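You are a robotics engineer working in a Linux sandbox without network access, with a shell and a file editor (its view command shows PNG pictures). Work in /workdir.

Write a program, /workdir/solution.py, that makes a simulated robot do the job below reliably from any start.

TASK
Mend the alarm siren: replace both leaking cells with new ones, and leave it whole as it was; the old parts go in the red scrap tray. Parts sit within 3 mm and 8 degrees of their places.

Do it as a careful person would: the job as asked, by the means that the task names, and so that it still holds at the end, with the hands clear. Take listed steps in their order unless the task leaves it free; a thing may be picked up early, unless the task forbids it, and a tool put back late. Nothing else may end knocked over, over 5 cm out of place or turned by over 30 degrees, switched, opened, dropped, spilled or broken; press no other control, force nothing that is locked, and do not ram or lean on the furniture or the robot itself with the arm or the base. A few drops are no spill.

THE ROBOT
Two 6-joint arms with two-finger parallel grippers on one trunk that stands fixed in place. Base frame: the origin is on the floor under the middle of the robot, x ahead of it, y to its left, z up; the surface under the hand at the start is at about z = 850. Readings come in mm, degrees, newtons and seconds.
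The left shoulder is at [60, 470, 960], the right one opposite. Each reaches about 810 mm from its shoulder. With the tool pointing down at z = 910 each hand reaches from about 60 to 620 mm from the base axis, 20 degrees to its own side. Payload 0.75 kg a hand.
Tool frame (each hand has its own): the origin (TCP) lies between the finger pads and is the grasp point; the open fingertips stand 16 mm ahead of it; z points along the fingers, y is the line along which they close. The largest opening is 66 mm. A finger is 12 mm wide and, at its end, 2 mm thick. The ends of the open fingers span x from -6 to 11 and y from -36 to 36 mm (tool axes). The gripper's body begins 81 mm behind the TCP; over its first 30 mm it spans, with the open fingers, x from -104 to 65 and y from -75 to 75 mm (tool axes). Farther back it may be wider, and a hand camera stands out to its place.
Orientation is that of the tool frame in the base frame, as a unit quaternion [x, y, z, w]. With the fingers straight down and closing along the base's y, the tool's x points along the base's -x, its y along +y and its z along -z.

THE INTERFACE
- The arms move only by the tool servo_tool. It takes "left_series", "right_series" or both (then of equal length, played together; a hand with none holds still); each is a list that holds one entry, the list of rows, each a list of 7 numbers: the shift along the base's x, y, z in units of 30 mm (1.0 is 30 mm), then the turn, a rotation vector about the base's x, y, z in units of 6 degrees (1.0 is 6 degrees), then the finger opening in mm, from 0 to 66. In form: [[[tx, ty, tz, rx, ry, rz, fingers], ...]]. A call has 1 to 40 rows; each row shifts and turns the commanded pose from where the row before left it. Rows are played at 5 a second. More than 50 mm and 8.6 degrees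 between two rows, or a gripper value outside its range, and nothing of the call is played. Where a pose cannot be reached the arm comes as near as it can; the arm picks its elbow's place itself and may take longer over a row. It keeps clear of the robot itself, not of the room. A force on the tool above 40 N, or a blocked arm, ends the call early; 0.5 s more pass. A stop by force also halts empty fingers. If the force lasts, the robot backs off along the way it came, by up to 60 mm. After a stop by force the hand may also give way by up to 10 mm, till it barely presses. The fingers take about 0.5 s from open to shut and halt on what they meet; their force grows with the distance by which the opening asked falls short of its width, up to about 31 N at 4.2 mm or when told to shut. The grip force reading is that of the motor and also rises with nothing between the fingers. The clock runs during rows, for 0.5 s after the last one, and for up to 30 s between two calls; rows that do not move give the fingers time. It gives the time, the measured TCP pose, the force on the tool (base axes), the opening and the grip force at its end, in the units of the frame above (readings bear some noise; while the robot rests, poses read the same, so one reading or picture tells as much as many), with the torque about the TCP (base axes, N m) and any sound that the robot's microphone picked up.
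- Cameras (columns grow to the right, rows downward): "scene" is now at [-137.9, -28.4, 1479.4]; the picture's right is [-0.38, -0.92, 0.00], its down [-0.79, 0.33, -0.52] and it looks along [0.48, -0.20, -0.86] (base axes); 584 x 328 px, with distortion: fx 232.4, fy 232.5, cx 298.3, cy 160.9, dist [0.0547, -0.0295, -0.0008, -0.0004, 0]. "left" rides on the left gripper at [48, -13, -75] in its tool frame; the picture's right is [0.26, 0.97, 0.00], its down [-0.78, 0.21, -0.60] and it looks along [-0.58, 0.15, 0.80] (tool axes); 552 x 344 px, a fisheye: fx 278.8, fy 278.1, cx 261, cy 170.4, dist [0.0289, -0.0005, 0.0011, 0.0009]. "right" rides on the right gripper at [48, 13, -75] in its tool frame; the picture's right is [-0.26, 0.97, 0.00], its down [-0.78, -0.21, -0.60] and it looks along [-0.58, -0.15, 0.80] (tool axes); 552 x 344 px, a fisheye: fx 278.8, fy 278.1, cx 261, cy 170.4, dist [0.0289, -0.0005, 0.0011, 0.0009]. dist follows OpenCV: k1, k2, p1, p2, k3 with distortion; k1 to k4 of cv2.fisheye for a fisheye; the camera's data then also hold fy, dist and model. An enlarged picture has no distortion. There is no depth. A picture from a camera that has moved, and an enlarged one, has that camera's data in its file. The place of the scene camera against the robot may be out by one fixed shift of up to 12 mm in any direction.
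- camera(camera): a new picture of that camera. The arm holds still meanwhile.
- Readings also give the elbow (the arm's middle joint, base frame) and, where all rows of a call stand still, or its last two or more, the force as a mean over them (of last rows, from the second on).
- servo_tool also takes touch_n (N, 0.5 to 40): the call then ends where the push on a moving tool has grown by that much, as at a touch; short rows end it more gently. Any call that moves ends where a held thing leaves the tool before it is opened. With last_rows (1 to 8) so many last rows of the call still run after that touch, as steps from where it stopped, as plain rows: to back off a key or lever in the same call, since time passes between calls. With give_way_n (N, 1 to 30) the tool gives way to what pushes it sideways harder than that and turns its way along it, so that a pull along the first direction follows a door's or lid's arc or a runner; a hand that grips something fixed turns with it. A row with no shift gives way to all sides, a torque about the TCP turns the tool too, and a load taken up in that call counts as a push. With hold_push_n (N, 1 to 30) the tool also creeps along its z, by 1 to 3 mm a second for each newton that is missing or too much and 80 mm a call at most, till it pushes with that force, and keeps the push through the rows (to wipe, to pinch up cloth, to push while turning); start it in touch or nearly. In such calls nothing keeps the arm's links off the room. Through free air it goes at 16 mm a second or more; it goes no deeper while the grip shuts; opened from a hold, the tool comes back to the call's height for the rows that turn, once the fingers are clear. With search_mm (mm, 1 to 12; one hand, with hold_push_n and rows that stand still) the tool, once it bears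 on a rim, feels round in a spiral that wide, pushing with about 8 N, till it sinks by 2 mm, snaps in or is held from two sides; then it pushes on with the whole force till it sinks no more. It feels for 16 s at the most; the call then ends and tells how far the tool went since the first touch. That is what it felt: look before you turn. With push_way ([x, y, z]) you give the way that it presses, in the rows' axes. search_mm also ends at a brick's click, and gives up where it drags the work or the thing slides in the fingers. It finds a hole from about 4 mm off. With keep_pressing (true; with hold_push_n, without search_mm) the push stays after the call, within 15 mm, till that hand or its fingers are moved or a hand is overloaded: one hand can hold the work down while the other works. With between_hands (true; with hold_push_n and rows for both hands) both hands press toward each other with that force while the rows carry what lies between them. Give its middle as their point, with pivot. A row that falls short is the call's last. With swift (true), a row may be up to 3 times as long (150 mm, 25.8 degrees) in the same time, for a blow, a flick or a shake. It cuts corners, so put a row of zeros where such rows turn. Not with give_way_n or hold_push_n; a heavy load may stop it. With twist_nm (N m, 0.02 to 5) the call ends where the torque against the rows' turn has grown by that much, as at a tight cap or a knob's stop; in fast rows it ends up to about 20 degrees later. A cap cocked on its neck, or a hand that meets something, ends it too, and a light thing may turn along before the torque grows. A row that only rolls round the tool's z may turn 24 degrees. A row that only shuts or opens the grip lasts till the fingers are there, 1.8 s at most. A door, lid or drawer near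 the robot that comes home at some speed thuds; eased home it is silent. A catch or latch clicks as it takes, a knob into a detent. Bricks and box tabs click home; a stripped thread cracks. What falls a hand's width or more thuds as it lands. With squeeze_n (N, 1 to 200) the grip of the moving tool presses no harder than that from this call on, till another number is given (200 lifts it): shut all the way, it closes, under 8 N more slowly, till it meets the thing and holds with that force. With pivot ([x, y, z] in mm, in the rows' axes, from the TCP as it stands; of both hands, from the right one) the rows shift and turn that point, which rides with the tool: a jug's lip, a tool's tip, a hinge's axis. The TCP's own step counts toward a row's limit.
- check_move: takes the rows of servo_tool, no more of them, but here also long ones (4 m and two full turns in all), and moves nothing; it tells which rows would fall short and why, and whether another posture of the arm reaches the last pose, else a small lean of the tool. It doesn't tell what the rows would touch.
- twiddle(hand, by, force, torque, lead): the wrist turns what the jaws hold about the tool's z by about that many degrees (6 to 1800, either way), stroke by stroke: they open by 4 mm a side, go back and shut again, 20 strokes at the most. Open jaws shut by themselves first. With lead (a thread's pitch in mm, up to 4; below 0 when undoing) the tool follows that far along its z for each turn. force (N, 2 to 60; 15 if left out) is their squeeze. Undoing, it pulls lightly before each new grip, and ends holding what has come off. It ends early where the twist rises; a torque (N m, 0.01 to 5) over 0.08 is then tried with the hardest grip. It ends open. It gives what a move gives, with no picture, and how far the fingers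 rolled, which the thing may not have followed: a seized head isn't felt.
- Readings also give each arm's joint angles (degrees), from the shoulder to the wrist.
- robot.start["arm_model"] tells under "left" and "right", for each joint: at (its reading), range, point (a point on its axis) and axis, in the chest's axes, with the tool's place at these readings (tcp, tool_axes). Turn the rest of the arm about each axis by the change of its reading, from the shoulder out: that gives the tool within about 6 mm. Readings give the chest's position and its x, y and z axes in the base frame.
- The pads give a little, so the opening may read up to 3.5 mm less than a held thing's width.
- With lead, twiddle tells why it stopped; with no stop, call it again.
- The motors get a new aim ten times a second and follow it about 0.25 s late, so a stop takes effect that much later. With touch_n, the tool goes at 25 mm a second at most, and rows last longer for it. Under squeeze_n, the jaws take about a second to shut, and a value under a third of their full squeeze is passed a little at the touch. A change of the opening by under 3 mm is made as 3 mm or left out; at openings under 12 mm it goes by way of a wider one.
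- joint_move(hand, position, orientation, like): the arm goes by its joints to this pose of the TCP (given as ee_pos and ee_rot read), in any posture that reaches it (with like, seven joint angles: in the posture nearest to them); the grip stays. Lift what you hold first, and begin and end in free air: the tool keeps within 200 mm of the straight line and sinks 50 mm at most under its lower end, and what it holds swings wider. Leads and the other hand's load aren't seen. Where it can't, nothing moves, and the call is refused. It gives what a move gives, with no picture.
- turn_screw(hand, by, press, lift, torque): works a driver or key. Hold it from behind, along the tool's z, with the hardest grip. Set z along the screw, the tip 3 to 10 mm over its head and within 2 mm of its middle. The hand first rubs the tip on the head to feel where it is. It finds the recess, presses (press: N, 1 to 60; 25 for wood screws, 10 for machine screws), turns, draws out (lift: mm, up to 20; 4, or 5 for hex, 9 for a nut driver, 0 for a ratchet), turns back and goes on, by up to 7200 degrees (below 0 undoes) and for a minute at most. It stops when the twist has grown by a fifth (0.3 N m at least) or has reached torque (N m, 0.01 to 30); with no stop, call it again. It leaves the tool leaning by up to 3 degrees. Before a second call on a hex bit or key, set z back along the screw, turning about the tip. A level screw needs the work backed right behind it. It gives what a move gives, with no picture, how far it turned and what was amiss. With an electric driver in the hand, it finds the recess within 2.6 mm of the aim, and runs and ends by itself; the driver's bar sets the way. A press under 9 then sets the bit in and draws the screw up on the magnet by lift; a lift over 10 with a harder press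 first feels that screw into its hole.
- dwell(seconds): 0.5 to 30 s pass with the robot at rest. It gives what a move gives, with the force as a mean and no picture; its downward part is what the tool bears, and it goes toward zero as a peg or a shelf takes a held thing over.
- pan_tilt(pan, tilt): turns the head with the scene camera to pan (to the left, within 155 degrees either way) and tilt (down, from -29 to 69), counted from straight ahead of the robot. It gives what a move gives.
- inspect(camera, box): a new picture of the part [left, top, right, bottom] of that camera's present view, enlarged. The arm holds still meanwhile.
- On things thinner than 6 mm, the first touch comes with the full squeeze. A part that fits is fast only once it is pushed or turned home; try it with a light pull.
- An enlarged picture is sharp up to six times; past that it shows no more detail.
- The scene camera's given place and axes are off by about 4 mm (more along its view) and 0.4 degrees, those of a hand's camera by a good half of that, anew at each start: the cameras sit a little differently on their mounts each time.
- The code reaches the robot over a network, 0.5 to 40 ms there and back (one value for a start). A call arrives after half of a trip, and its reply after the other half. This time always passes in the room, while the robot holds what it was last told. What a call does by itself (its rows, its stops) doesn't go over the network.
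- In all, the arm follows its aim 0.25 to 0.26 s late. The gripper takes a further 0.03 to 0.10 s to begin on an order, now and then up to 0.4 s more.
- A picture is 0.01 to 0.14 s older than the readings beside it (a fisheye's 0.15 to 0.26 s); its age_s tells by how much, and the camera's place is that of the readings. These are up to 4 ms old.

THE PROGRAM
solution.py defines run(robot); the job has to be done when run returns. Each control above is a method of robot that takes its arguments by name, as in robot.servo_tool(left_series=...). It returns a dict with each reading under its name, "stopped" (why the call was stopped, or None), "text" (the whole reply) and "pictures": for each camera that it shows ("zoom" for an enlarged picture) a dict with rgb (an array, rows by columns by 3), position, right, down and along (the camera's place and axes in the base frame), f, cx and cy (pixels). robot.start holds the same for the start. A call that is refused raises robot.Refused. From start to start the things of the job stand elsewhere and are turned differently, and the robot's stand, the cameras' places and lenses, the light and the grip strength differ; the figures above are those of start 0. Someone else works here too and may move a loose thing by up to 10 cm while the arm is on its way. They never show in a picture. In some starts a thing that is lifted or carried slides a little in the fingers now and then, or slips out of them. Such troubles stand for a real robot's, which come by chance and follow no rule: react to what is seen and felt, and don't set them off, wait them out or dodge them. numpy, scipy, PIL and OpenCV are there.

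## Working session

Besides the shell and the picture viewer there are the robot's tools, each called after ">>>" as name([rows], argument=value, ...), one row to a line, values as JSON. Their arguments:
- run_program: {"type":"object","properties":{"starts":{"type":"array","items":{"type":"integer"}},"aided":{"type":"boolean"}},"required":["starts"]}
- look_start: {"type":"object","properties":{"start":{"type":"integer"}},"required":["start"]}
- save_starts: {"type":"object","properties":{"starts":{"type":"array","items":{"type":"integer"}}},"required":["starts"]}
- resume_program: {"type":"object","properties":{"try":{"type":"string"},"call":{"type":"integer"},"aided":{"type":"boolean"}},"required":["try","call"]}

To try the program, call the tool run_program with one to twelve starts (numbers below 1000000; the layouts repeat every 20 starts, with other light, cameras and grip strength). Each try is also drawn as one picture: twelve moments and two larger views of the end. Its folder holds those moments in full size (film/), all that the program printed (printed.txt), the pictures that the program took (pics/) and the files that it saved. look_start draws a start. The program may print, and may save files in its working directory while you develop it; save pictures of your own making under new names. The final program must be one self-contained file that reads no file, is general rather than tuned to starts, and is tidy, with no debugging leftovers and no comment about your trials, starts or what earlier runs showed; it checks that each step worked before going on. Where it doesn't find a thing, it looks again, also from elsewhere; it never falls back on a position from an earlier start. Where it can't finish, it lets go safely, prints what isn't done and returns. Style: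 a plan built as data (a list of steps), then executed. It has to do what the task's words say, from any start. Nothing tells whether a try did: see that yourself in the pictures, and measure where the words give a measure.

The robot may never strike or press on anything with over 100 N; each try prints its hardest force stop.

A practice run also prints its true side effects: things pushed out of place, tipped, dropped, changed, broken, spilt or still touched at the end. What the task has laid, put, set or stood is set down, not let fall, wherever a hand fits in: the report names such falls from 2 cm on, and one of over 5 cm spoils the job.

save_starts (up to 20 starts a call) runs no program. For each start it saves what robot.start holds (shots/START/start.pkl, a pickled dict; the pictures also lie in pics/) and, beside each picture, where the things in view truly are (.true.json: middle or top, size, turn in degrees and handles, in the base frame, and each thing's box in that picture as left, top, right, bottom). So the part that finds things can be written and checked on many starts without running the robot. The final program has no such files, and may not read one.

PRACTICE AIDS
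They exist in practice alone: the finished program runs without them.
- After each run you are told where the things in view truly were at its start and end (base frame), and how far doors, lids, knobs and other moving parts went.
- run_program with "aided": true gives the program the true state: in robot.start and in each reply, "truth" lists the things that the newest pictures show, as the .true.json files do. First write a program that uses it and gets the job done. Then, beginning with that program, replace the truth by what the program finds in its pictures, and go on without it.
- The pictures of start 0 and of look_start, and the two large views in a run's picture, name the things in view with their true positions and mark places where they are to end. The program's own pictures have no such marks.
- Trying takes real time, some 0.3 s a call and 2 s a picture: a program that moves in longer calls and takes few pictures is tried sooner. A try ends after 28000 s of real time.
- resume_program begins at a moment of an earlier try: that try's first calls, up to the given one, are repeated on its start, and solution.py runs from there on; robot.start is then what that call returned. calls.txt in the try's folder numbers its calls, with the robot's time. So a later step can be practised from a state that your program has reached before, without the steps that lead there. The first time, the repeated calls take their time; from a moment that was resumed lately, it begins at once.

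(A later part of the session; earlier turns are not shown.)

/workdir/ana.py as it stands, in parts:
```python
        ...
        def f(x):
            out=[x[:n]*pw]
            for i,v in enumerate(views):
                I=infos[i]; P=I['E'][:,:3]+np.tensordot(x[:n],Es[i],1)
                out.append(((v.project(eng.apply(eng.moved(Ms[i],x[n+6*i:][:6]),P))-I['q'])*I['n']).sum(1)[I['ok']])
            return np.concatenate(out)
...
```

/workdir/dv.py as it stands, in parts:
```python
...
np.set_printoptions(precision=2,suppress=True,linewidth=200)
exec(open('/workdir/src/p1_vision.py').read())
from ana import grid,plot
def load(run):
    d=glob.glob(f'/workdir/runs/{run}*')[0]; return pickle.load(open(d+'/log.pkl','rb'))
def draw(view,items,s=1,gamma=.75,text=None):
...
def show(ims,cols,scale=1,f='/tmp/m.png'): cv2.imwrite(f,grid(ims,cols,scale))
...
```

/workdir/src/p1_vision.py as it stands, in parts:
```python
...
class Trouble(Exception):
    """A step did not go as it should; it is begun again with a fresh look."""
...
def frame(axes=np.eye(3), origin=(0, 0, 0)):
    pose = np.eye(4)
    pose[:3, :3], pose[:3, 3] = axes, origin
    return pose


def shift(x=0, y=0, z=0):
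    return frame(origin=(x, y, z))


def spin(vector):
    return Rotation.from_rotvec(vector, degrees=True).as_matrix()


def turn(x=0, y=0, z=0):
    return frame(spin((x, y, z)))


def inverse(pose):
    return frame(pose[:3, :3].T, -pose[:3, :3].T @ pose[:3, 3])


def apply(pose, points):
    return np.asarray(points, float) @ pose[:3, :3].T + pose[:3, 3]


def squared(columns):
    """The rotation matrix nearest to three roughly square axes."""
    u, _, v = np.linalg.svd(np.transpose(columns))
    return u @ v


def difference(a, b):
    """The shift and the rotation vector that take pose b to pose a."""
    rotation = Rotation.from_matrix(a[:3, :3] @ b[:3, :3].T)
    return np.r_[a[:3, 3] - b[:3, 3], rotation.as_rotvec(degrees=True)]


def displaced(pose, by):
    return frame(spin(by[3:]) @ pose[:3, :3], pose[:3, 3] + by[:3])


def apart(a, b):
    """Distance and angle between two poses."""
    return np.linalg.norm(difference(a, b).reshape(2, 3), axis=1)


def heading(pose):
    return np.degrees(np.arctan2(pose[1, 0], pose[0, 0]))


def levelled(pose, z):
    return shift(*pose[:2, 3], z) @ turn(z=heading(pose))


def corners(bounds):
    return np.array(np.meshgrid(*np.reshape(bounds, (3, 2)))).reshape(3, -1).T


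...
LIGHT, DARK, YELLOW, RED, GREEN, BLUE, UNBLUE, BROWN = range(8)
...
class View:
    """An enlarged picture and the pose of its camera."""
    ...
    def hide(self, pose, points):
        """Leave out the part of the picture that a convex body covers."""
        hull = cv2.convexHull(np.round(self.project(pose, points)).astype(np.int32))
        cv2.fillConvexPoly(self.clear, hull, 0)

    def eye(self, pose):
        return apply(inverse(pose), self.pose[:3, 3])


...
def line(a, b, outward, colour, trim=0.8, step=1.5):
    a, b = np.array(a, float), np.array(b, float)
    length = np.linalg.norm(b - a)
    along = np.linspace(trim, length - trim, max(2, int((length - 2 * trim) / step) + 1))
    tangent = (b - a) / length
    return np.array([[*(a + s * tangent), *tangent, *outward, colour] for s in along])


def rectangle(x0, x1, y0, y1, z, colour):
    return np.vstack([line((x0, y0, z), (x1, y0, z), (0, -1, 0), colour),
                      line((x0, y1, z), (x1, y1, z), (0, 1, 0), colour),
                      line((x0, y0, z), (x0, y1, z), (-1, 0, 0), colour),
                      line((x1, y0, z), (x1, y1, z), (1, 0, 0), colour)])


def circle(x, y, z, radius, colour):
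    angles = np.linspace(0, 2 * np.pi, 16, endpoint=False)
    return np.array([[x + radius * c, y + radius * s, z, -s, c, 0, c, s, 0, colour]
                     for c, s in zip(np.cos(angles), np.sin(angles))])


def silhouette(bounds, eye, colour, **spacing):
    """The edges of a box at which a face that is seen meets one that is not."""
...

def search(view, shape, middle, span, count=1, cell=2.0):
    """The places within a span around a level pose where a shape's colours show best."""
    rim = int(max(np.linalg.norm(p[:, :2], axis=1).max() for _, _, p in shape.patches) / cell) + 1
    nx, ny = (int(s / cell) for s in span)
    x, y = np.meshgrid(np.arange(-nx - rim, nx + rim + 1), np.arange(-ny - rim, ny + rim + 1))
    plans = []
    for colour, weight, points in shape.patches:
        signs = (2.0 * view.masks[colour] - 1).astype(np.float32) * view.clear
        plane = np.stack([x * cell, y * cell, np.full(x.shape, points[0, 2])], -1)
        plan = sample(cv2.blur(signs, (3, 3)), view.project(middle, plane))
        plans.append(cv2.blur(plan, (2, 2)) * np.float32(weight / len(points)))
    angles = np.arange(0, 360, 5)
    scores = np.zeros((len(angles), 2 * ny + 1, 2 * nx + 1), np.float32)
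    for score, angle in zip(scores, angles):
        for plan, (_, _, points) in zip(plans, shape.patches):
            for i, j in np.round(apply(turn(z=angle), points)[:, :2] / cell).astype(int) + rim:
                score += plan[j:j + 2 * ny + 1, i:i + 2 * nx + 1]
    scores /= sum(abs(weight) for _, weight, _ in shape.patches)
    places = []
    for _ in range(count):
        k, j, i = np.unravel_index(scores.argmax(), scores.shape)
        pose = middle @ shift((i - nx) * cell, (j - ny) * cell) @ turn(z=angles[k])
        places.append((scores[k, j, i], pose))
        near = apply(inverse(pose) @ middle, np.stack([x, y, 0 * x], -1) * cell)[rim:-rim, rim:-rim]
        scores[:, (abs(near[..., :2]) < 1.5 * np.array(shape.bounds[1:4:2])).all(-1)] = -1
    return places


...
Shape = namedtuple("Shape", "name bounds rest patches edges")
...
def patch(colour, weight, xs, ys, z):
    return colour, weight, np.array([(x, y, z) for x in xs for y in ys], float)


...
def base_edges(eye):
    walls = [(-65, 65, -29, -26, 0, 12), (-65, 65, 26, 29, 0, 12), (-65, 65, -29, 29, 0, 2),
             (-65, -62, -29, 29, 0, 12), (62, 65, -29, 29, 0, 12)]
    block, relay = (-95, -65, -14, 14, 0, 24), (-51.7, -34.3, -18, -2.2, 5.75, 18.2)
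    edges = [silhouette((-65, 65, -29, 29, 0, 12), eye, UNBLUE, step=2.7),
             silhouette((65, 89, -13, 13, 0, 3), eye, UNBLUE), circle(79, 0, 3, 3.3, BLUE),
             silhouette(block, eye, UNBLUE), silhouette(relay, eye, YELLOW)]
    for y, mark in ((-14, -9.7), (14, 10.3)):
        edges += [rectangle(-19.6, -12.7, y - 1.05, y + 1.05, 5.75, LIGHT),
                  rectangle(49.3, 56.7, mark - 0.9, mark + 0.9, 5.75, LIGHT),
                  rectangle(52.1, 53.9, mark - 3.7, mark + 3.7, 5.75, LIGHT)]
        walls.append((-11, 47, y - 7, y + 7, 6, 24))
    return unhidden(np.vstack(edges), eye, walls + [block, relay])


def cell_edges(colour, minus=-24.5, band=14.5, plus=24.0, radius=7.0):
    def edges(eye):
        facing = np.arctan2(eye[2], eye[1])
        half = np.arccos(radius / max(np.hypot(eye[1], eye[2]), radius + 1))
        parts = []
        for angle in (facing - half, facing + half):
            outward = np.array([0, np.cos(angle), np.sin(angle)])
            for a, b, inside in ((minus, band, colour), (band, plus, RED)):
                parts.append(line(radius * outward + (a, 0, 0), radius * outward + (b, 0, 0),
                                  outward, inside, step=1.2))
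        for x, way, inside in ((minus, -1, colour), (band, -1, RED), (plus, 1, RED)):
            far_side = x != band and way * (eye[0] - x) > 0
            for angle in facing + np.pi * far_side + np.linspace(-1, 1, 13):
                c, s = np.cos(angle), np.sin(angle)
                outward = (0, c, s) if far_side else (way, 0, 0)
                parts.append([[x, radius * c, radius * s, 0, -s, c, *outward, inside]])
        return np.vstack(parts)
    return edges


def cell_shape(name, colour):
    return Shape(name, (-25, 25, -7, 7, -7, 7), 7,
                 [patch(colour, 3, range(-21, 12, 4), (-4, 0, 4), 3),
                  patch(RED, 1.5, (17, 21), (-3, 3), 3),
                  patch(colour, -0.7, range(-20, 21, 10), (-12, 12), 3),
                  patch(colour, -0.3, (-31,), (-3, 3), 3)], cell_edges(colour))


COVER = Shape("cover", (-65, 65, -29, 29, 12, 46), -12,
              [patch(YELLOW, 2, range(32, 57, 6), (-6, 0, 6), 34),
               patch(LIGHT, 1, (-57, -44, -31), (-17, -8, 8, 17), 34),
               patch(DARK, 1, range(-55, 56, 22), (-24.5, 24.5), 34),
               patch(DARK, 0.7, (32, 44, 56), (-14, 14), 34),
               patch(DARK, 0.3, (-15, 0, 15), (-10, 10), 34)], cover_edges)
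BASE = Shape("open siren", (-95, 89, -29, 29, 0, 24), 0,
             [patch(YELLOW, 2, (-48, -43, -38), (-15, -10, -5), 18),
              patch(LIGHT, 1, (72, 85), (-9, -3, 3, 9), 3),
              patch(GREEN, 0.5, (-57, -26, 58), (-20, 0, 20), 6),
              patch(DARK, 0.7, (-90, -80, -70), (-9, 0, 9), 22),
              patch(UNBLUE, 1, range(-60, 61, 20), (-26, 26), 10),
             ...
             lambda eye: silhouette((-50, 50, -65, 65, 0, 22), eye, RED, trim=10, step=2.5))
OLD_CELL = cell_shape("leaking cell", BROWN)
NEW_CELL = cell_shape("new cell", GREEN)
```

View /tmp/m.png

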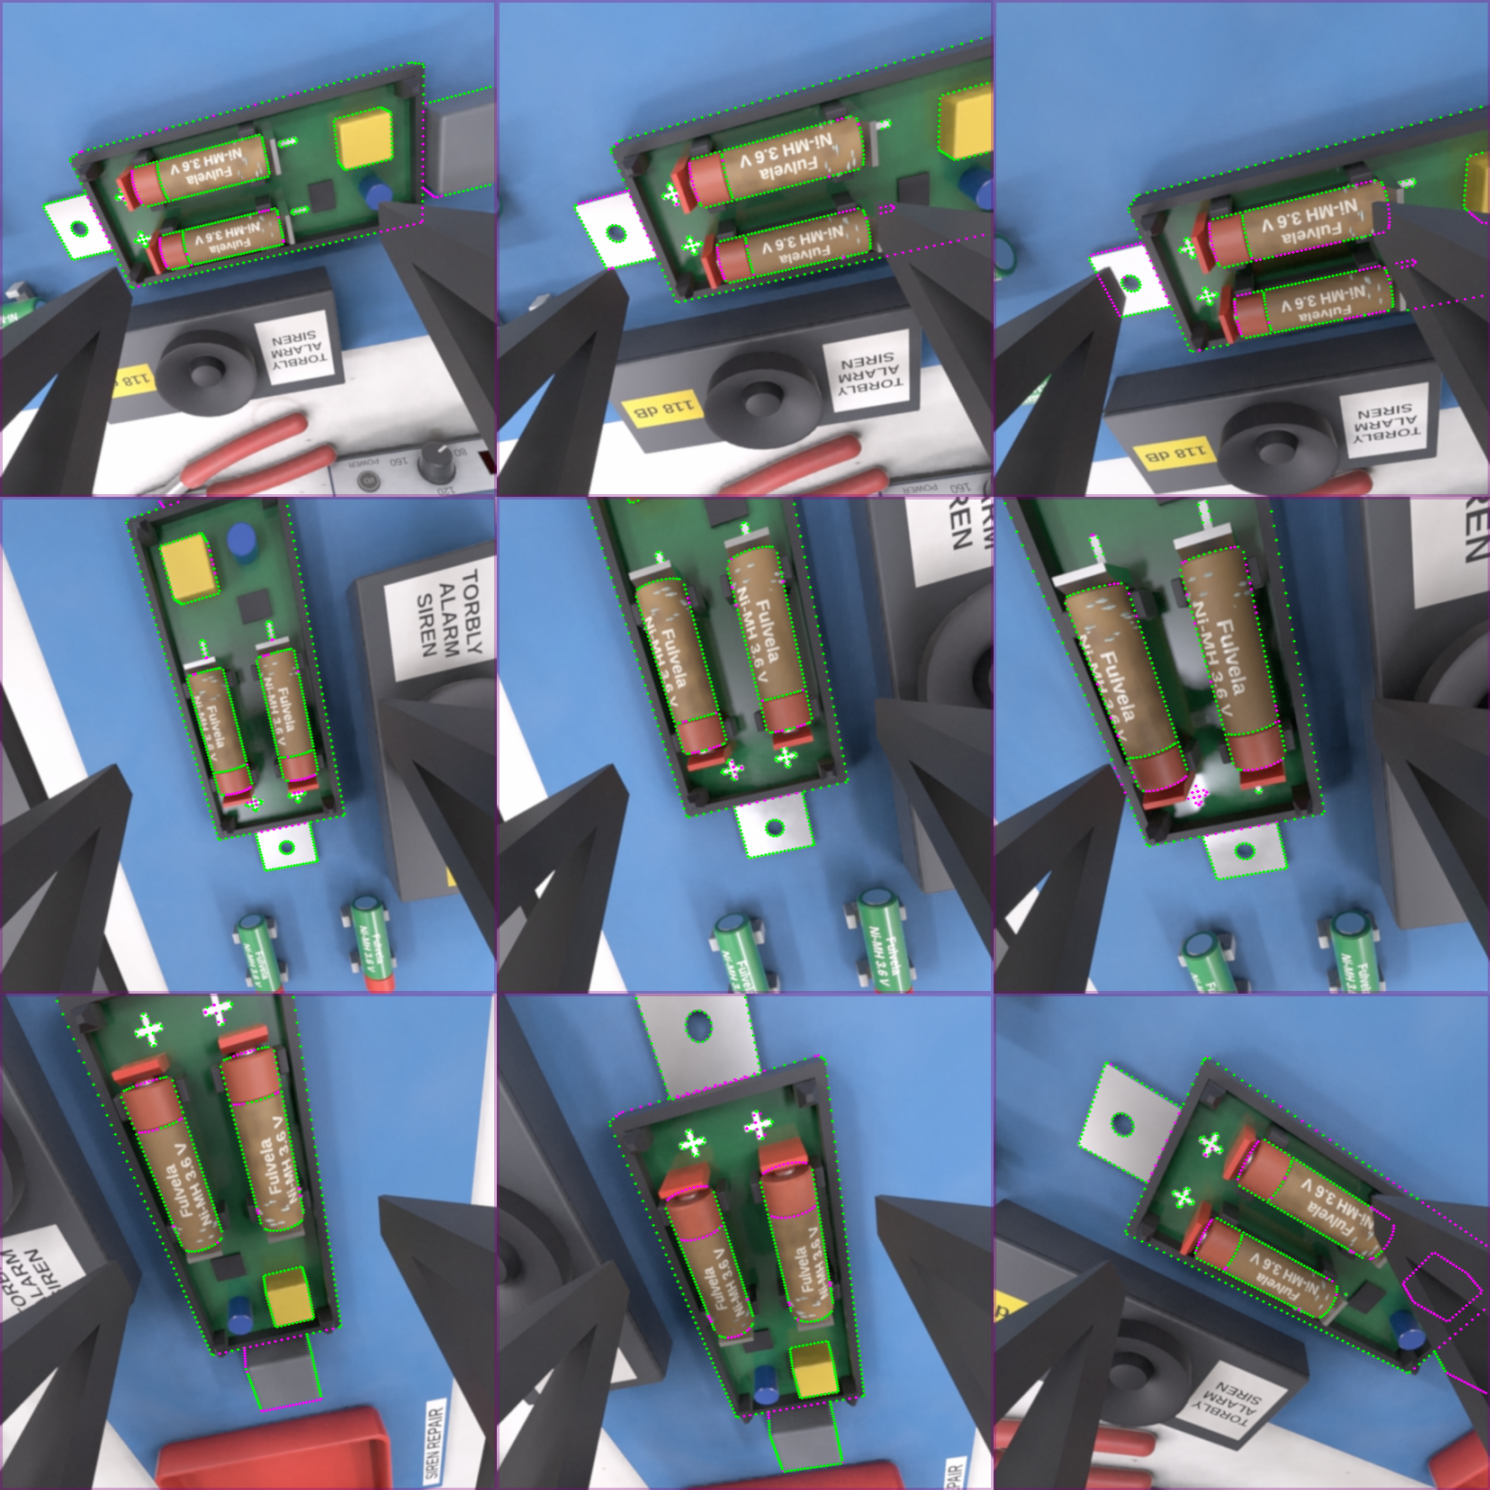

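```bash
cd /workdir; python - <<'E'
s=open('src/p1_vision.py').read()
s=s.replace("minus=-24.5, band=14.5, plus=24.0, radius=7.0","minus=-24.7, band=14.0, plus=23.8, radius=7.25")
s=s.replace('def search(view, shape, middle, span, count=1, cell=2.0):\n    """The places within a span around a level pose where a shape\'s colours show best."""',
 'def search(view, shape, middle, span, swing=180, count=1, cell=2.0):\n    """The places around a level pose where a shape\'s colours show best, with their scores."""')
s=s.replace("angles = np.arange(0, 360, 5)","angles = np.arange(-swing, swing + 1, 5)")
s=s.replace('''    edges = [silhouette((-65, 65, -29, 29, 0, 12), eye, UNBLUE, step=2.7),
             silhouette((65, 89, -13, 13, 0, 3), eye, UNBLUE), circle(79, 0, 3, 3.3, BLUE),
             silhouette(block, eye, UNBLUE), silhouette(relay, eye, YELLOW)]
''','''    rim = np.vstack([silhouette((-65, 65, -29, 29, 0, 12), eye, UNBLUE, step=2.7),
                     silhouette((65, 89, -13, 13, 0, 3), eye, UNBLUE),
                     silhouette(block, eye, UNBLUE)])
    joins = (abs(abs(rim[:, 0]) - 67) < 5) & (abs(rim[:, 1]) < 16)
    edges = [rim[~joins], circle(79, 0, 3, 3.3, BLUE), silhouette(relay, eye, YELLOW)]
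''')
s=s.replace('''OLD_CELL = cell_shape(''','''BOARD = Shape("kit board", (-260, 260, -95, 95, -8, 0), 0,
              [patch(BLUE, 2, range(-245, 246, 35), (-82, -40, 0, 40, 82), 0),
               patch(BLUE, -1, range(-240, 241, 40), (-110, 110), 0),
               patch(BLUE, -0.5, (-275, 275), range(-80, 81, 40), 0)],
              lambda eye: rectangle(-260, 260, -95, 95, 0, BLUE)[::4])
OLD_CELL = cell_shape(''')
open('src/p1_vision.py','w').write(s)
E
cat > src/p2_hand.py <<'E'


# ---------------------------------------------------------------- the hands

JOINTS = [0, 1, 3, 4, 5, 6]
FRICTION = np.array([0.34, 0.6, 0.2, 0.1, 0.15, 0.25])     # a joint trails its aim by this
LEAST_STEP = np.array([0.05, 0.06, 0.06, 0.15, 0.15, 0.3])
STIFFNESS = np.array([50, 190, 250, 35, 70, 15])           # N m per radian
JOINT_MARGIN = np.array([5, 5, 30, 5, 5, 5])
TIP = 16                                                   # the fingertips, ahead of the TCP
HAND_BOX = [100, 0, 420, 320]


def finger_edges(opening):
    edges = []
    for side in (-1, 1):
        y = side * opening / 2
        edges += [line((-4.95, y, TIP), (4.95, y, TIP), (0, -side, 1), DARK, 0.6, 0.6),
                  line((-4.95, y, TIP), (-5.9, y, TIP - 5), (-1, -side, 0), DARK, 0.6, 0.6),
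                  line((4.95, y + side * 1.6, TIP), (7.0, y + side * 6.0, TIP - 10),
                       (1, side, 1), DARK, 0.6, 0.8)]
    return np.vstack(edges)


def finger_hull(opening, side):
    return [(x * (6 + 0.28 * back), side * (opening / 2 + y), TIP + 0.8 - back)
            for back in (0, 60) for x in (-1, 1) for y in (-0.8, 2.6 + 0.5 * back)]


class Chain:
    """The kinematics of one arm."""

    def __init__(self, start, side):
        model = start["arm_model"][side]
        self.home, self.points, self.axes, self.limits = (
            np.array(model[key], float)[JOINTS] for key in ("at", "point", "axis", "range"))
        self.axes /= np.linalg.norm(self.axes, axis=1, keepdims=True)
        self.chest = shift(*start["chest position"])
        self.tool = frame(squared(model["tool_axes"]), model["tcp"])

    def forward(self, angles):
        """The tool's pose and its rates of change with each joint."""
        pose, axes, points = self.chest, [], []
        for rotation, axis, point in zip(spin(self.axes * (angles - self.home)[:, None]),
                                         self.axes, self.points):
            axes.append(pose[:3, :3] @ axis)
            points.append(apply(pose, point))
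            pose = pose @ frame(rotation, point - rotation @ point)
        pose = pose @ self.tool
        return pose, np.hstack([np.radians(np.cross(axes, pose[:3, 3] - points)), axes]).T

    def solve(self, goal, angles):
        for _ in range(40):
            pose, rates = self.forward(angles)
            miss = difference(goal, pose)
            if abs(miss).max() < 1e-3:
                return angles
            step = np.linalg.solve(rates.T @ rates + 1e-3 * np.eye(6), rates.T @ miss)
            angles = angles + step * min(1, 20 / abs(step).max())
        return None

    def reaches(self, goal):
        near = frame(self.tool[:3, :3], goal[:3, 3])
        roll = (heading(near) - heading(goal) + 180) % 360 - 180
        angles = self.solve(goal, self.home + (0, 0, 0, 0, 0, roll))
        if angles is None:
            return False
        angles = (angles + 180) % 360 - 180
        return ((angles > self.limits[:, 0] + JOINT_MARGIN)
                & (angles < self.limits[:, 1] - JOINT_MARGIN)).all()


class Hand:
    """One arm with its gripper and camera.

    The soft joints trail their aims, so each aim is set ahead by the friction and by a sag
    that is learnt on the way. The pose read from the motors is off too; it is corrected
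    whenever the camera sees a thing of known place.
    """

    def __init__(self, robot, side):
        self.robot, self.side, self.chain = robot, side, Chain(robot.start, side)
        self.note(robot.start)
        self.sent, self.aim, self.sag = self.read, self.angles, np.zeros(6)
        self.error, self.mount = np.zeros(6), None
        self.opening, self.load, self.width, self.sounds = 66, None, 0, ""

    def note(self, reply):
        axes = Rotation.from_quat(reply[self.side + "_ee_rot"]).as_matrix()
        self.read = frame(axes, reply[self.side + "_ee_pos"])
        self.gap = reply[self.side + "_finger_gap"]
        angles = np.array(reply[self.side + "_joint angles"])[JOINTS]
        refined = self.chain.solve(self.read, angles)
        self.angles = angles if refined is None else refined

    @property
    def pose(self):
        return displaced(self.read, self.error)

    def reaches(self, goal):
        return self.chain.reaches(displaced(goal, -self.error))

    def play(self, aims, rest=2):
        """Send the joints through a list of aims and let them come to rest."""
        rows = []
        for aim in aims:
            pose = self.chain.forward(aim)[0]
            count = int(max(apart(pose, self.sent) / (48, 8.4))) + 1
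            step = difference(pose, self.sent) / np.repeat((30, 6), 3) / count
            rows += [[*step, self.opening]] * count
            self.sent = pose
        rows += [[0] * 6 + [self.opening]] * rest
        for first in range(0, len(rows), 40):
            reply = self.robot.servo_tool(**{self.side + "_series": [rows[first:first + 40]]})
            self.note(reply)
            self.sounds += " ".join(l for l in reply["text"].splitlines() if "heard" in l)
            if reply["stopped"]:
                self.sent, self.aim = self.read, self.angles
                raise Trouble(f"the {self.side} arm was stopped: {reply['stopped']}")
        if self.load and self.gap < self.width - 3:
            raise Trouble(f"the {self.load[0].name} slipped out of the {self.side} hand")

    def move(self, goal, pace=25, push=None):
        """Go straight to a pose; with push, bear up or down there with about that force."""
        way = difference(displaced(goal, -self.error), self.read)
        count = int(max(np.linalg.norm(way[:3]) / pace, np.linalg.norm(way[3:]) / 7)) + 1
        angles = before = reached = self.angles
        sense, aim, aims = np.zeros(6), self.aim, []
        for share in np.arange(1, count + 1) / count:
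            angles = self.chain.solve(displaced(self.read, way * share), angles)
            if angles is None:
                raise Trouble(f"the {self.side} arm cannot reach that far")
            going = abs(angles - reached) > LEAST_STEP
            sense = np.where(going, np.sign(angles - reached), sense)
            reached = np.where(going, angles, reached)
            aim = np.where(going, angles + self.sag + sense * FRICTION, aim)
            aims.append(aim)
        self.aim = aim
        if push is None:
            self.play(aims)
            rate = np.where(abs(self.angles - before) > 3, 1, 0.6) * abs(sense)
            self.sag += rate * (aim - self.angles - sense * FRICTION - self.sag)
        else:
            torques = np.degrees(self.chain.forward(angles)[1][2]) * push / 1000
            self.play(np.array(aims) + np.degrees(torques / STIFFNESS))

    def settle(self, goal, within=1.0, tries=6):
        """Move to a pose in free air and correct until the hand is that near."""
        for _ in range(tries):
            miss = difference(goal, self.pose)
            if np.linalg.norm(miss * (1, 1, 0.5, 0.6, 0.6, 0.6)) < within:
                break
            self.move(goal)

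    def open(self, opening):
        self.opening, self.load = opening, None
        self.play([], rest=3)

    def look(self, box=HAND_BOX):
        view = View(self.robot.inspect(camera=self.side, box=box)["pictures"]["zoom"])
        if self.mount is None:
            return view
        view.pose = self.pose @ self.mount
        for side in (-1, 1):
            view.hide(self.pose, finger_hull(self.gap, side))
        return view

    def calibrate(self):
        """Find the camera's true place on the gripper from where it sees the fingertips."""
        mounts = []
        for opening in (56, 40, 24, 48, 32, 64):
            self.open(opening)
            view, edges = self.look(), finger_edges(self.gap)
            tool, agreement = fit(view, self.read, lambda eye: edges, (4, 4, 4, 0.01, 0.01, 0.01),
                                  (26, 18, 12, 8, 5, 3))
            mount = inverse(tool) @ view.pose
            if agreement > 0.6:
                for other in mounts:
                    if apart(mount, other)[0] < 0.8:
                        self.mount = displaced(other, difference(mount, other) / 2)
                        return
                mounts.append(mount)
        raise Trouble(f"the {self.side} camera does not show the fingertips clearly")

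    def anchor(self, seen, known):
        """Correct the hand's pose so that a thing just seen comes to lie where it is known to be."""
        self.error = difference(known @ inverse(seen) @ self.pose, self.read)


def tool_at(pose, tips, lean, flip=0):
    """The tool's pose with the fingertips at a point of a thing, closing across its length.

    The hand leans away from its camera, which then looks down from above.
    """
    return pose @ shift(*tips) @ turn(z=flip) @ turn(y=180 + lean) @ shift(z=-TIP)
E
cat > src/dev.py <<'E'


# ======================= dev hooks
import pickle,time
np.set_printoptions(precision=2,suppress=True,linewidth=200)
LOG=dict(views=[],moves=[],fits=[])
def pp(p): return np.r_[p[:3,3],Rotation.from_matrix(p[:3,:3]).as_euler('xyz',degrees=True)].round(1).tolist()
_vi=View.__init__
def _vinit(s,pic):
    _vi(s,pic); s.n=len(LOG['views']); LOG['views'].append(dict(pic=pic))
View.__init__=_vinit
_look=Hand.look
def _lk(s,*a,**k):
    v=_look(s,*a,**k); LOG['views'][v.n].update(side=s.side,read=s.read,pose=s.pose,cam=v.pose,gap=s.gap,load=s.load and (s.load[0].name,s.load[1])); return v
Hand.look=_lk
_fit=fit
def fit(view,guess,model,spread,reaches):
    p,q=_fit(view,guess,model,spread,reaches); LOG['fits'].append(dict(n=view.n,guess=guess,pose=p,q=q,edges=model(view.eye(p)),cam=view.pose,clear=np.packbits(view.clear>.5),spread=spread)); return p,q
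_note=Hand.note
def _nt(s,r): _note(s,r); s.reply=r
Hand.note=_nt
_mv=Hand.move
def _move(s,goal,*a,**k):
    b=s.angles; sag=s.sag.copy(); aim0=s.aim; p0=s.pose
    try: _mv(s,goal,*a,**k)
    finally: LOG['moves'].append(dict(side=s.side,t=s.reply['time'],goal=goal,p0=p0,pose=s.pose,before=b,aim0=aim0,aim=s.aim,angles=s.angles,sag=sag,push=k.get('push'),force=force(s),want=s.chain.solve(displaced(goal,-s.error),s.angles),gap=s.gap))
Hand.move=_move
def force(h): return np.array(h.reply.get(h.side+'_mean force') or h.reply[h.side+'_wrist_force'])
_run=run
def run(robot):
    try: _run(robot)
    finally: pickle.dump(LOG,open('log.pkl','wb'))
E
cat > src/x1.py <<'E'

def see(h,shape,known,first=False,extra=None):
    v=h.look()
    if h.load: v.hide(h.pose@h.load[1],corners(h.load[0].bounds))
    g=known
    if first: (sc,g),=search(v,shape,known,(36,36),15)
    p,q=fit(v,g,shape.edges,(15,15,15,6,6,6) if first else (4,4,4,2,2,2),(24,14,8,5,3) if first else (14,8,5,3))
    print(' see',h.side,shape.name,round(q,2),pp(inverse(known)@p))
    return p,v
def anch(h,shape,known,first=False):
    p,v=see(h,shape,known,first); h.anchor(p,known); print('   error',h.error)
def rel(h,W): return pp(inverse(W)@h.pose@shift(z=TIP))
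def hold(L,W,shape):
    L.opening=50
    L.move(tool_at(W,(-60,0,80),30,180)); anch(L,shape,W,True)
    L.settle(tool_at(W,(-76,0,40),30,180),1.5); anch(L,shape,W)
    L.settle(tool_at(W,(-76,0,7),30,180),2)
    L.open(0); L.move(L.pose,push=-8); print('hold',L.gap,rel(L,W),force(L))
def pull(R,W,travel):
    p=R.pose; R.sounds=''
    for F in range(2,31,2):
        R.move(shift(z=1)@p,push=F); print('  pull',F,force(R),rel(R,W),R.sounds,R.gap)
        if R.pose[2,3]-p[2,3]>travel: break
    R.move(shift(z=45)@p,pace=8)
def run(robot):
    L,R=Hand(robot,'left'),Hand(robot,'right')
    robot.pan_tilt(pan=0,tilt=55)
    W=shift(317,-30,858)@turn(z=-90)
    R.move(tool_at(W,(120,10,160),20)); L.move(tool_at(W,(-190,10,160),20,180))
    for h in(L,R): h.calibrate(); print(h.mount[:3,3])
    View(robot.inspect(camera='scene',box=[200,106,396,216])['pictures']['zoom'])
    hold(L,W,COVER)
    R.opening=66
    R.move(tool_at(W,(5,0,85),20)); anch(R,COVER,W,True)
    R.settle(tool_at(W,(-5,0,42),20),1); anch(R,COVER,W)
    R.settle(tool_at(W,(-5,0,17),20),1.5)
    R.open(0); pull(R,W,2)
    R.move(tool_at(W,(35,74,62),20)); R.settle(tool_at(W,(35,74,12),20),1.5); R.move(tool_at(W,(35,74,3),20),pace=3,push=0); R.open(66); R.move(tool_at(W,(35,74,70),20))
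    for y in(-14,14):
        R.opening=24
        R.move(tool_at(W,(10,0,85),20)); anch(R,BASE,W,True)
        R.settle(tool_at(W,(18,y,32),20),.7); anch(R,BASE,W)
        R.settle(tool_at(W,(18,y,26),20),.7); print('above',rel(R,W))
        R.move(tool_at(W,(18,y,13.5),20),pace=4,push=0); print('down',rel(R,W),force(R))
        R.open(0); print('shut',R.gap,rel(R,W)); R.load=(OLD_CELL,inverse(R.pose)@W@shift(18,y,17)); R.width=R.gap
        R.look()
        pull(R,W,2)
        C,v=see(R,OLD_CELL,R.pose@R.load[1]) if 0 else (None,R.look())
        X=10 if y<0 else 40
        spot=W@shift(X,-62,7.25)@turn(z=0 if y<0 else 0)@shift(x=0 if y<0 else 35)
        g=spot@inverse(R.load[1])
        R.move(shift(z=45)@g); R.settle(shift(z=7)@g,1.5); R.move(shift(z=-1)@g,pace=3,push=-1); print('laid',rel(R,W),force(R))
        R.open(22); R.move(shift(z=40)@g,pace=10); R.look(); robot.dwell(seconds=3); R.look()
    L.move(L.pose,push=0); L.open(50); L.move(tool_at(W,(-76,0,60),30,180)); L.move(tool_at(W,(-190,10,160),20,180))
    View(robot.inspect(camera='scene',box=[200,106,396,216])['pictures']['zoom'])
    for t,l,f in[((10,0,85),20,0),((18,0,30),20,0),((30,0,40),0,90),((0,-20,40),0,90),((18,0,40),0,180),((18,0,40),0,135),((18,0,45),0,45)]:
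        R.opening=66; R.move(tool_at(W,t,l,f)); R.look()
    R.opening=26
    for y,Y in((14,31),(-14,-25)):
        N=W@shift(135,Y,12)
        R.move(tool_at(N,(0,0,60),20)); N,v=see(R,NEW_CELL,N,True)
        N=levelled(N,N[2,3]); R.settle(tool_at(N,(0,0,18),20),1); N,v=see(R,NEW_CELL,N); N=levelled(N,N[2,3]); print('cell',pp(inverse(W)@N))
        R.settle(tool_at(N,(0,0,10),20),.8); R.settle(tool_at(N,(0,0,-4),20),1.2); R.open(0); print('shut',R.gap,rel(R,N)); R.width=R.gap
        inh=inverse(R.pose)@N
        R.move(tool_at(N,(0,0,40),20),pace=10)
        C,v=see(R,NEW_CELL,R.pose@inh); inh=inverse(R.pose)@C; print('in hand',pp(inh))
        R.load=(NEW_CELL,inh)
        R.move(tool_at(W,(10,y,70),20)); anch(R,BASE,W,True)
        g=W@shift(18,y,17)@inverse(inh); g=g
        R.settle(shift(z=20)@g,.7); anch(R,BASE,W)
        R.settle(shift(z=16)@g,.6); R.sounds=''
        def cell(): return pp(inverse(W)@R.pose@inh)
        print('above',cell())
        for z in(12,9,6,3,0): R.move(shift(z=z)@g,push=0); print('  down',z,cell(),force(R),R.sounds)
        R.look()
        for F in range(3,28,3):
            R.move(g,push=-F); print('  push',F,cell(),force(R),R.sounds)
            if R.sounds: break
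        R.look(); R.move(R.pose,push=0); R.open(20); R.move(shift(z=30)@g,pace=8); R.opening=26; R.move(tool_at(W,(10,0,85),20)); R.look()
    print(R.reply.keys())
    View(robot.inspect(camera='scene',box=[200,106,396,216])['pictures']['zoom'])
E
cat src/p1_vision.py src/p2_hand.py src/x1.py src/dev.py > solution.py; python -c "import solution"
```

```text
(no output)
```

>>> run_program(starts=[0])

```text
start 0: the program ran to its end; ended at 248 s after 225 calls; force stops 0; side effects: none; picture: runs/012_start0/film.png
truly, at the start (base frame, mm): new green cell middle [292.0, -165.0, 870.0], turned -90.0 degrees; new green cell middle [348.0, -165.0, 870.0], turned -90.0 degrees; siren cover middle [317.0, -30.0, 887.0], turned -90.0 degrees; red scrap tray top [337.0, 155.0, 862.0], turned -90.0 degrees; red scrap tray middle [337.0, 155.0, 869.0], turned -90.0 degrees; alarm siren base middle [317.0, -27.0, 870.0], turned -90.0 degrees; narrow blue kit board middle [325.0, -40.0, 858.0], turned -90.0 degrees; preheater dial middle [511.0, 44.0, 874.0], turned to 0.0 degrees (shut 0.0, open 240.0); preheater power key middle [520.0, 0.0, 876.0], slid to -0.0 (shut 0.0, open 2.0); pliers middle [513.0, -109.0, 858.0], turned -70.0 degrees; iron cord middle [576.0, -304.0, 856.0]; siren leaflet middle [359.0, -551.0, 983.0], turned -92.0 degrees; board preheater middle [600.0, 90.0, 875.0], turned -90.0 degrees; flux brush middle [598.0, -402.0, 854.0], turned 2.0 degrees; lacquer brush middle [598.0, -422.0, 854.0], turned 2.0 degrees; soldering iron middle [701.0, -215.0, 891.0], turned -90.0 degrees
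truly, at the end (base frame, mm): new green cell middle [303.0, -55.0, 876.0], turned -90.0 degrees; new green cell middle [331.0, -55.0, 876.0], turned -90.0 degrees; siren cover middle [393.0, -72.0, 875.0], turned -90.0 degrees; leaking cell middle [255.0, -39.0, 865.0], turned -90.0 degrees; leaking cell middle [258.0, -104.0, 865.0], turned -90.0 degrees; red scrap tray top [337.0, 155.0, 862.0], turned -90.0 degrees; alarm siren base middle [317.0, -33.0, 870.0], turned -90.0 degrees; narrow blue kit board middle [325.0, -40.0, 858.0], turned -90.0 degrees; red scrap tray middle [337.0, 155.0, 869.0], turned -90.0 degrees; pliers middle [513.0, -109.0, 858.0], turned -70.0 degrees; preheater power key middle [520.0, 0.0, 876.0], slid to -0.0 (shut 0.0, open 2.0); preheater dial middle [511.0, 44.0, 874.0], turned to 0.0 degrees (shut 0.0, open 240.0); board preheater middle [600.0, 90.0, 875.0], turned -90.0 degrees; glass dish middle [670.0, -105.0, 857.0], turned -90.0 degrees; iron cord middle [576.0, -304.0, 856.0]; preheater cord middle [667.0, 231.0, 872.0]
truly, parts that move: preheater dial turns from 0 (shut) to 240 (open) degrees: 0 at the start, 0 to 0 on the way, 0 at the end; preheater power key slides from 0 (shut) to 2 (open) mm: -0 at the start, -0 to -0 on the way, -0 at the end
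 -0.2]
   error [-2.37 10.49  2.2   2.01 -2.6   1.34]
 see right open siren 0.92 [-0.3, -0.8, -0.0, -0.2, 0.2, 0.2]
   error [-1.81 10.29  2.3   1.85 -2.76  1.16]
above [18.5, 13.3, 32.2, -0.0, -0.2, 0.3]
  down 12 [16.4, 16.5, 31.3, 0.1, 0.6, -0.3] [-0.51  0.26  1.18] 
  down 9 [16.3, 16.6, 28.7, 0.2, 0.6, -0.4] [0.88 0.37 1.67] 
  down 6 [16.6, 16.4, 25.3, 0.4, 0.3, 0.3] [ 0.41 -0.42  2.27] 
  down 3 [16.4, 16.8, 24.8, 0.4, 0.4, 0.3] [-0.6  -2.98  4.9 ] 
  down 0 [16.1, 17.5, 22.8, 0.6, 0.3, 0.1] [ 0.2  -2.19  6.9 ] 
  push 3 [16.0, 17.0, 21.9, 0.6, 0.6, -0.1] [ 0.38 -1.53  7.86] 
  push 6 [15.6, 14.8, 17.5, 0.4, 0.3, -0.1] [1.7  1.65 6.38] 
  push 9 [16.6, 14.5, 16.9, 0.3, 0.1, 0.1] [2.67 5.3  3.  ] 
  push 12 [18.1, 13.7, 16.2, -0.1, -0.2, 0.1] [0.7  2.98 5.19] 
  push 15 [18.3, 13.6, 15.4, 0.0, -0.2, 0.1] [1.99 5.22 7.47] heard: snap
 see right new cell 0.93 [-2.4, 0.2, -0.6, 0.8, 0.2, 0.5]
 see right new cell 0.99 [-0.1, -0.6, 0.3, 0.0, -0.1, -0.1]
cell [132.5, -25.3, 11.7, 0.0, 0.0, 0.4]
shut 13.1 [0.6, -0.1, -3.7, 179.9, -20.0, 179.9]
 see right new cell 1.0 [-0.6, -0.4, -0.9, -0.0, -0.6, 0.0]
in hand [2.1, -0.3, 13.8, 179.9, 20.6, 179.9]
 see right open siren 1.0 [2.7, 3.1, 0.7, 1.1, 0.0, 1.1]
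   error [-3.71 13.33  1.95  1.8  -1.7   0.08]
 see right open siren 0.79 [-0.4, -0.2, -0.3, -0.3, 0.2, 0.1]
   error [-3.9  13.15  2.31  1.56 -2.04 -0.02]
above [19.7, -14.3, 31.4, -0.0, -0.4, 0.0]
  down 12 [17.8, -13.0, 30.1, 0.2, -0.1, -0.3] [-1.31 -1.32  0.69] 
  down 9 [16.6, -12.8, 28.0, 0.2, 0.2, -0.1] [-0.94 -0.05  1.44] 
  down 6 [15.7, -12.3, 25.4, 0.2, 0.2, -0.1] [-0.34  0.38  1.62] 
  down 3 [15.8, -11.1, 24.5, 0.3, 0.3, -0.1] [-0.2  -0.43  2.59] 
  down 0 [15.9, -13.2, 21.4, 0.3, 0.3, 0.1] [ 0.29 -0.28  2.75] 
  push 3 [15.9, -13.1, 20.1, 0.1, 0.5, -0.1] [-0.44  1.34  5.67] 
  push 6 [16.8, -13.0, 16.3, 0.2, 0.2, 0.1] [-0.4   1.78  6.45] 
  push 9 [17.0, -13.0, 16.2, 0.2, 0.1, 0.1] [2.36 6.46 4.  ] 
  push 12 [17.3, -13.1, 16.1, 0.2, 0.1, 0.1] [2.95 7.13 5.67] heard: snap
dict_keys(['stopped', 'text', 'time', 'left_ee_pos', 'left_ee_rot', 'left_wrist_force', 'left_mean force', 'left_ft_torque', 'left_finger_gap', 'left_grip_force', 'left_joint angles', 'left_elbow', 'right_ee_pos', 'right_ee_rot', 'right_wrist_force', 'right_mean force', 'right_ft_torque', 'right_finger_gap', 'right_grip_force', 'right_joint angles', 'right_elbow', "right joints allow a turn about the tool's z of", 'chest position', 'chest axes', 'head pan, tilt', 'pictures'])
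```

```bash
cd /workdir; cat runs/012_start0/printed.txt | head -120; cat > t3.py <<'E'
from dv import *
import sys
def views(L):
    out=[]
    for n,l in enumerate(L['views']):
        v=View(l['pic'])
        if 'cam' in l: v.pose=l['cam']
        fs=[f for f in L['fits'] if f['n']==n]
        if fs: v.pose=fs[-1]['cam']; v.clear=np.unpackbits(fs[-1]['clear'])[:v.clear.size].reshape(v.clear.shape).astype(np.float32)
        out.append((v,fs,l))
    return out
if __name__=='__main__':
    L=load(sys.argv[1]); V=views(L); print(len(V))
    ks=eval(sys.argv[2]); 
    show([draw(V[k][0],[(f['pose'],lambda e,f=f:f['edges']) for f in V[k][1]],text=f"{k} {V[k][2].get('side','')} {[round(float(f['q']),2) for f in V[k][1]]}") for k in ks],int(sys.argv[3]),float(sys.argv[4]))
E
python t3.py 012 'range(0,20)' 5 .6
```

```text
[ 46.22 -14.57 -78.12]
[ 46.07  13.67 -72.51]
 see left cover 1.0 [0.6, -0.6, -3.8, 4.4, 0.9, -3.7]
   error [ 2.87  1.92  2.7  -0.79  4.43  3.7 ]
 see left cover 1.0 [-0.1, -1.1, -0.2, 0.1, 0.2, -0.3]
   error [ 3.58  2.1   2.51 -1.05  4.51  3.98]
hold 27.5 [-75.5, -0.7, 5.4, -179.8, -29.9, -0.5] [ 0.24  1.87 11.62]
 see right cover 1.0 [13.1, 0.5, -1.3, -1.8, -1.6, -1.1]
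   error [-3.37 10.56  1.1   1.55 -1.81  1.14]
 see right cover 1.0 [-0.3, -0.5, 0.2, -0.2, -0.1, 0.2]
   error [-3.12 10.19  0.9   1.62 -2.06  0.98]
  pull 2 [ 2.66  2.69 -7.66] [-3.8, -0.3, 15.4, -179.7, -19.7, 179.8]  57.1
  pull 4 [ 1.1   0.84 -9.36] [-3.6, -0.6, 15.7, -179.8, -19.4, 179.7]  57.1
  pull 6 [ 2.87  3.32 -2.39] [-4.5, 1.9, 22.9, 179.6, -20.4, 179.8] heard: pop 57.1
 see right open siren 0.93 [0.8, -0.0, -1.6, 0.2, -0.3, -0.1]
   error [-2.78 10.54  2.44  1.88 -1.89  1.07]
 see right open siren 0.96 [0.4, -0.5, 0.3, 0.0, 0.1, 0.0]
   error [-2.24 11.1   2.23  1.74 -1.89  1.07]
above [18.4, -13.8, 26.3, 179.9, -20.3, 179.6]
down [17.7, -12.7, 15.2, 179.9, -20.2, 179.5] [0.28 1.23 2.33]
shut 12.9 [17.9, -13.4, 14.8, 179.9, -20.2, 179.6]
  pull 2 [ 2.81  4.15 -5.51] [18.0, -13.6, 14.8, -179.9, -20.2, 179.7]  12.9
  pull 4 [ 2.49  2.99 -7.68] [18.0, -14.0, 15.2, -179.9, -20.1, 179.4]  12.9
  pull 6 [ 1.73  0.61 -7.64] [17.9, -14.1, 15.6, 180.0, -20.1, 179.4]  12.9
  pull 8 [ 1.63  0.65 -7.43] [17.7, -13.7, 17.6, 179.9, -20.3, 179.4]  12.9
laid [7.4, -60.2, 5.7, 179.6, -20.4, 179.7] [0.59 0.56 1.36]
 see right open siren 0.97 [-0.1, 0.2, -0.1, -0.1, -0.1, 0.1]
   error [-2.55 10.81  2.3   1.84 -1.95  1.  ]
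 see right open siren 0.87 [-0.3, -0.5, 0.3, -0.5, 0.1, -0.1]
   error [-2.41 10.59  2.17  1.73 -2.47  1.11]
above [17.5, 15.8, 25.9, 179.7, -20.1, 179.9]
down [16.9, 14.9, 15.7, 179.9, -20.3, 179.8] [0.33 0.15 1.59]
shut 12.8 [16.7, 14.1, 15.6, 179.9, -20.2, -179.9]
  pull 2 [ 0.31  0.36 -5.24] [17.0, 13.4, 16.7, -179.9, -19.8, -179.6]  12.8
  pull 4 [ 2.58  2.73 -5.36] [16.8, 13.4, 16.8, -179.9, -20.0, -179.5]  12.8
  pull 6 [ 1.58  1.3  -6.88] [16.8, 13.2, 17.3, -179.8, -20.0, -179.8]  12.8
  pull 8 [ 1.59  0.57 -7.02] [16.7, 13.6, 18.7, -179.9, -20.2, -179.9]  12.8
laid [71.8, -60.3, 5.9, 179.9, -20.5, -180.0] [-1.15 -0.28  4.65]
 see right new cell 0.91 [-3.5, -1.4, 0.1, 1.9, 0.6, 0.3]
 see right new cell 0.99 [-0.0, -0.3, -0.3, 0.0, -0.3, 0.1]
cell [131.4, 29.3, 11.7, 0.0, 0.0, 0.4]
shut 13.1 [-0.1, -1.6, -3.2, 180.0, -20.2, -179.7]
 see right new cell 1.0 [-0.3, -2.0, -0.8, 0.0, -0.5, -0.2]
in hand [1.1, -0.4, 13.8, -179.8, 20.6, -179.5]
 see right open siren 0.94 [0.2, -0.2, -0.1, -0.1, -0.3, -0.2]
   error [-2.37 10.49  2.2   2.01 -2.6   1.34]
 see right open siren 0.92 [-0.3, -0.8, -0.0, -0.2, 0.2, 0.2]
   error [-1.81 10.29  2.3   1.85 -2.76  1.16]
above [18.5, 13.3, 32.2, -0.0, -0.2, 0.3]
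  down 12 [16.4, 16.5, 31.3, 0.1, 0.6, -0.3] [-0.51  0.26  1.18] 
  down 9 [16.3, 16.6, 28.7, 0.2, 0.6, -0.4] [0.88 0.37 1.67] 
  down 6 [16.6, 16.4, 25.3, 0.4, 0.3, 0.3] [ 0.41 -0.42  2.27] 
  down 3 [16.4, 16.8, 24.8, 0.4, 0.4, 0.3] [-0.6  -2.98  4.9 ] 
  down 0 [16.1, 17.5, 22.8, 0.6, 0.3, 0.1] [ 0.2  -2.19  6.9 ] 
  push 3 [16.0, 17.0, 21.9, 0.6, 0.6, -0.1] [ 0.38 -1.53  7.86] 
  push 6 [15.6, 14.8, 17.5, 0.4, 0.3, -0.1] [1.7  1.65 6.38] 
  push 9 [16.6, 14.5, 16.9, 0.3, 0.1, 0.1] [2.67 5.3  3.  ] 
  push 12 [18.1, 13.7, 16.2, -0.1, -0.2, 0.1] [0.7  2.98 5.19] 
  push 15 [18.3, 13.6, 15.4, 0.0, -0.2, 0.1] [1.99 5.22 7.47] heard: snap
 see right new cell 0.93 [-2.4, 0.2, -0.6, 0.8, 0.2, 0.5]
 see right new cell 0.99 [-0.1, -0.6, 0.3, 0.0, -0.1, -0.1]
cell [132.5, -25.3, 11.7, 0.0, 0.0, 0.4]
shut 13.1 [0.6, -0.1, -3.7, 179.9, -20.0, 179.9]
 see right new cell 1.0 [-0.6, -0.4, -0.9, -0.0, -0.6, 0.0]
in hand [2.1, -0.3, 13.8, 179.9, 20.6, 179.9]
 see right open siren 1.0 [2.7, 3.1, 0.7, 1.1, 0.0, 1.1]
   error [-3.71 13.33  1.95  1.8  -1.7   0.08]
 see right open siren 0.79 [-0.4, -0.2, -0.3, -0.3, 0.2, 0.1]
   error [-3.9  13.15  2.31  1.56 -2.04 -0.02]
above [19.7, -14.3, 31.4, -0.0, -0.4, 0.0]
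  down 12 [17.8, -13.0, 30.1, 0.2, -0.1, -0.3] [-1.31 -1.32  0.69] 
  down 9 [16.6, -12.8, 28.0, 0.2, 0.2, -0.1] [-0.94 -0.05  1.44] 
  down 6 [15.7, -12.3, 25.4, 0.2, 0.2, -0.1] [-0.34  0.38  1.62] 
  down 3 [15.8, -11.1, 24.5, 0.3, 0.3, -0.1] [-0.2  -0.43  2.59] 
  down 0 [15.9, -13.2, 21.4, 0.3, 0.3, 0.1] [ 0.29 -0.28  2.75] 
  push 3 [15.9, -13.1, 20.1, 0.1, 0.5, -0.1] [-0.44  1.34  5.67] 
  push 6 [16.8, -13.0, 16.3, 0.2, 0.2, 0.1] [-0.4   1.78  6.45] 
  push 9 [17.0, -13.0, 16.2, 0.2, 0.1, 0.1] [2.36 6.46 4.  ] 
  push 12 [17.3, -13.1, 16.1, 0.2, 0.1, 0.1] [2.95 7.13 5.67] heard: snap
dict_keys(['stopped', 'text', 'time', 'left_ee_pos', 'left_ee_rot', 'left_wrist_force', 'left_mean force', 'left_ft_torque', 'left_finger_gap', 'left_grip_force', 'left_joint angles', 'left_elbow', 'right_ee_pos', 'right_ee_rot', 'right_wrist_force', 'right_mean force', 'right_ft_torque', 'right_finger_gap', 'right_grip_force', 'right_joint angles', 'right_elbow', "right joints allow a turn about the tool's z of", 'chest position', 'chest axes', 'head pan, tilt', 'pictures'])
47
```

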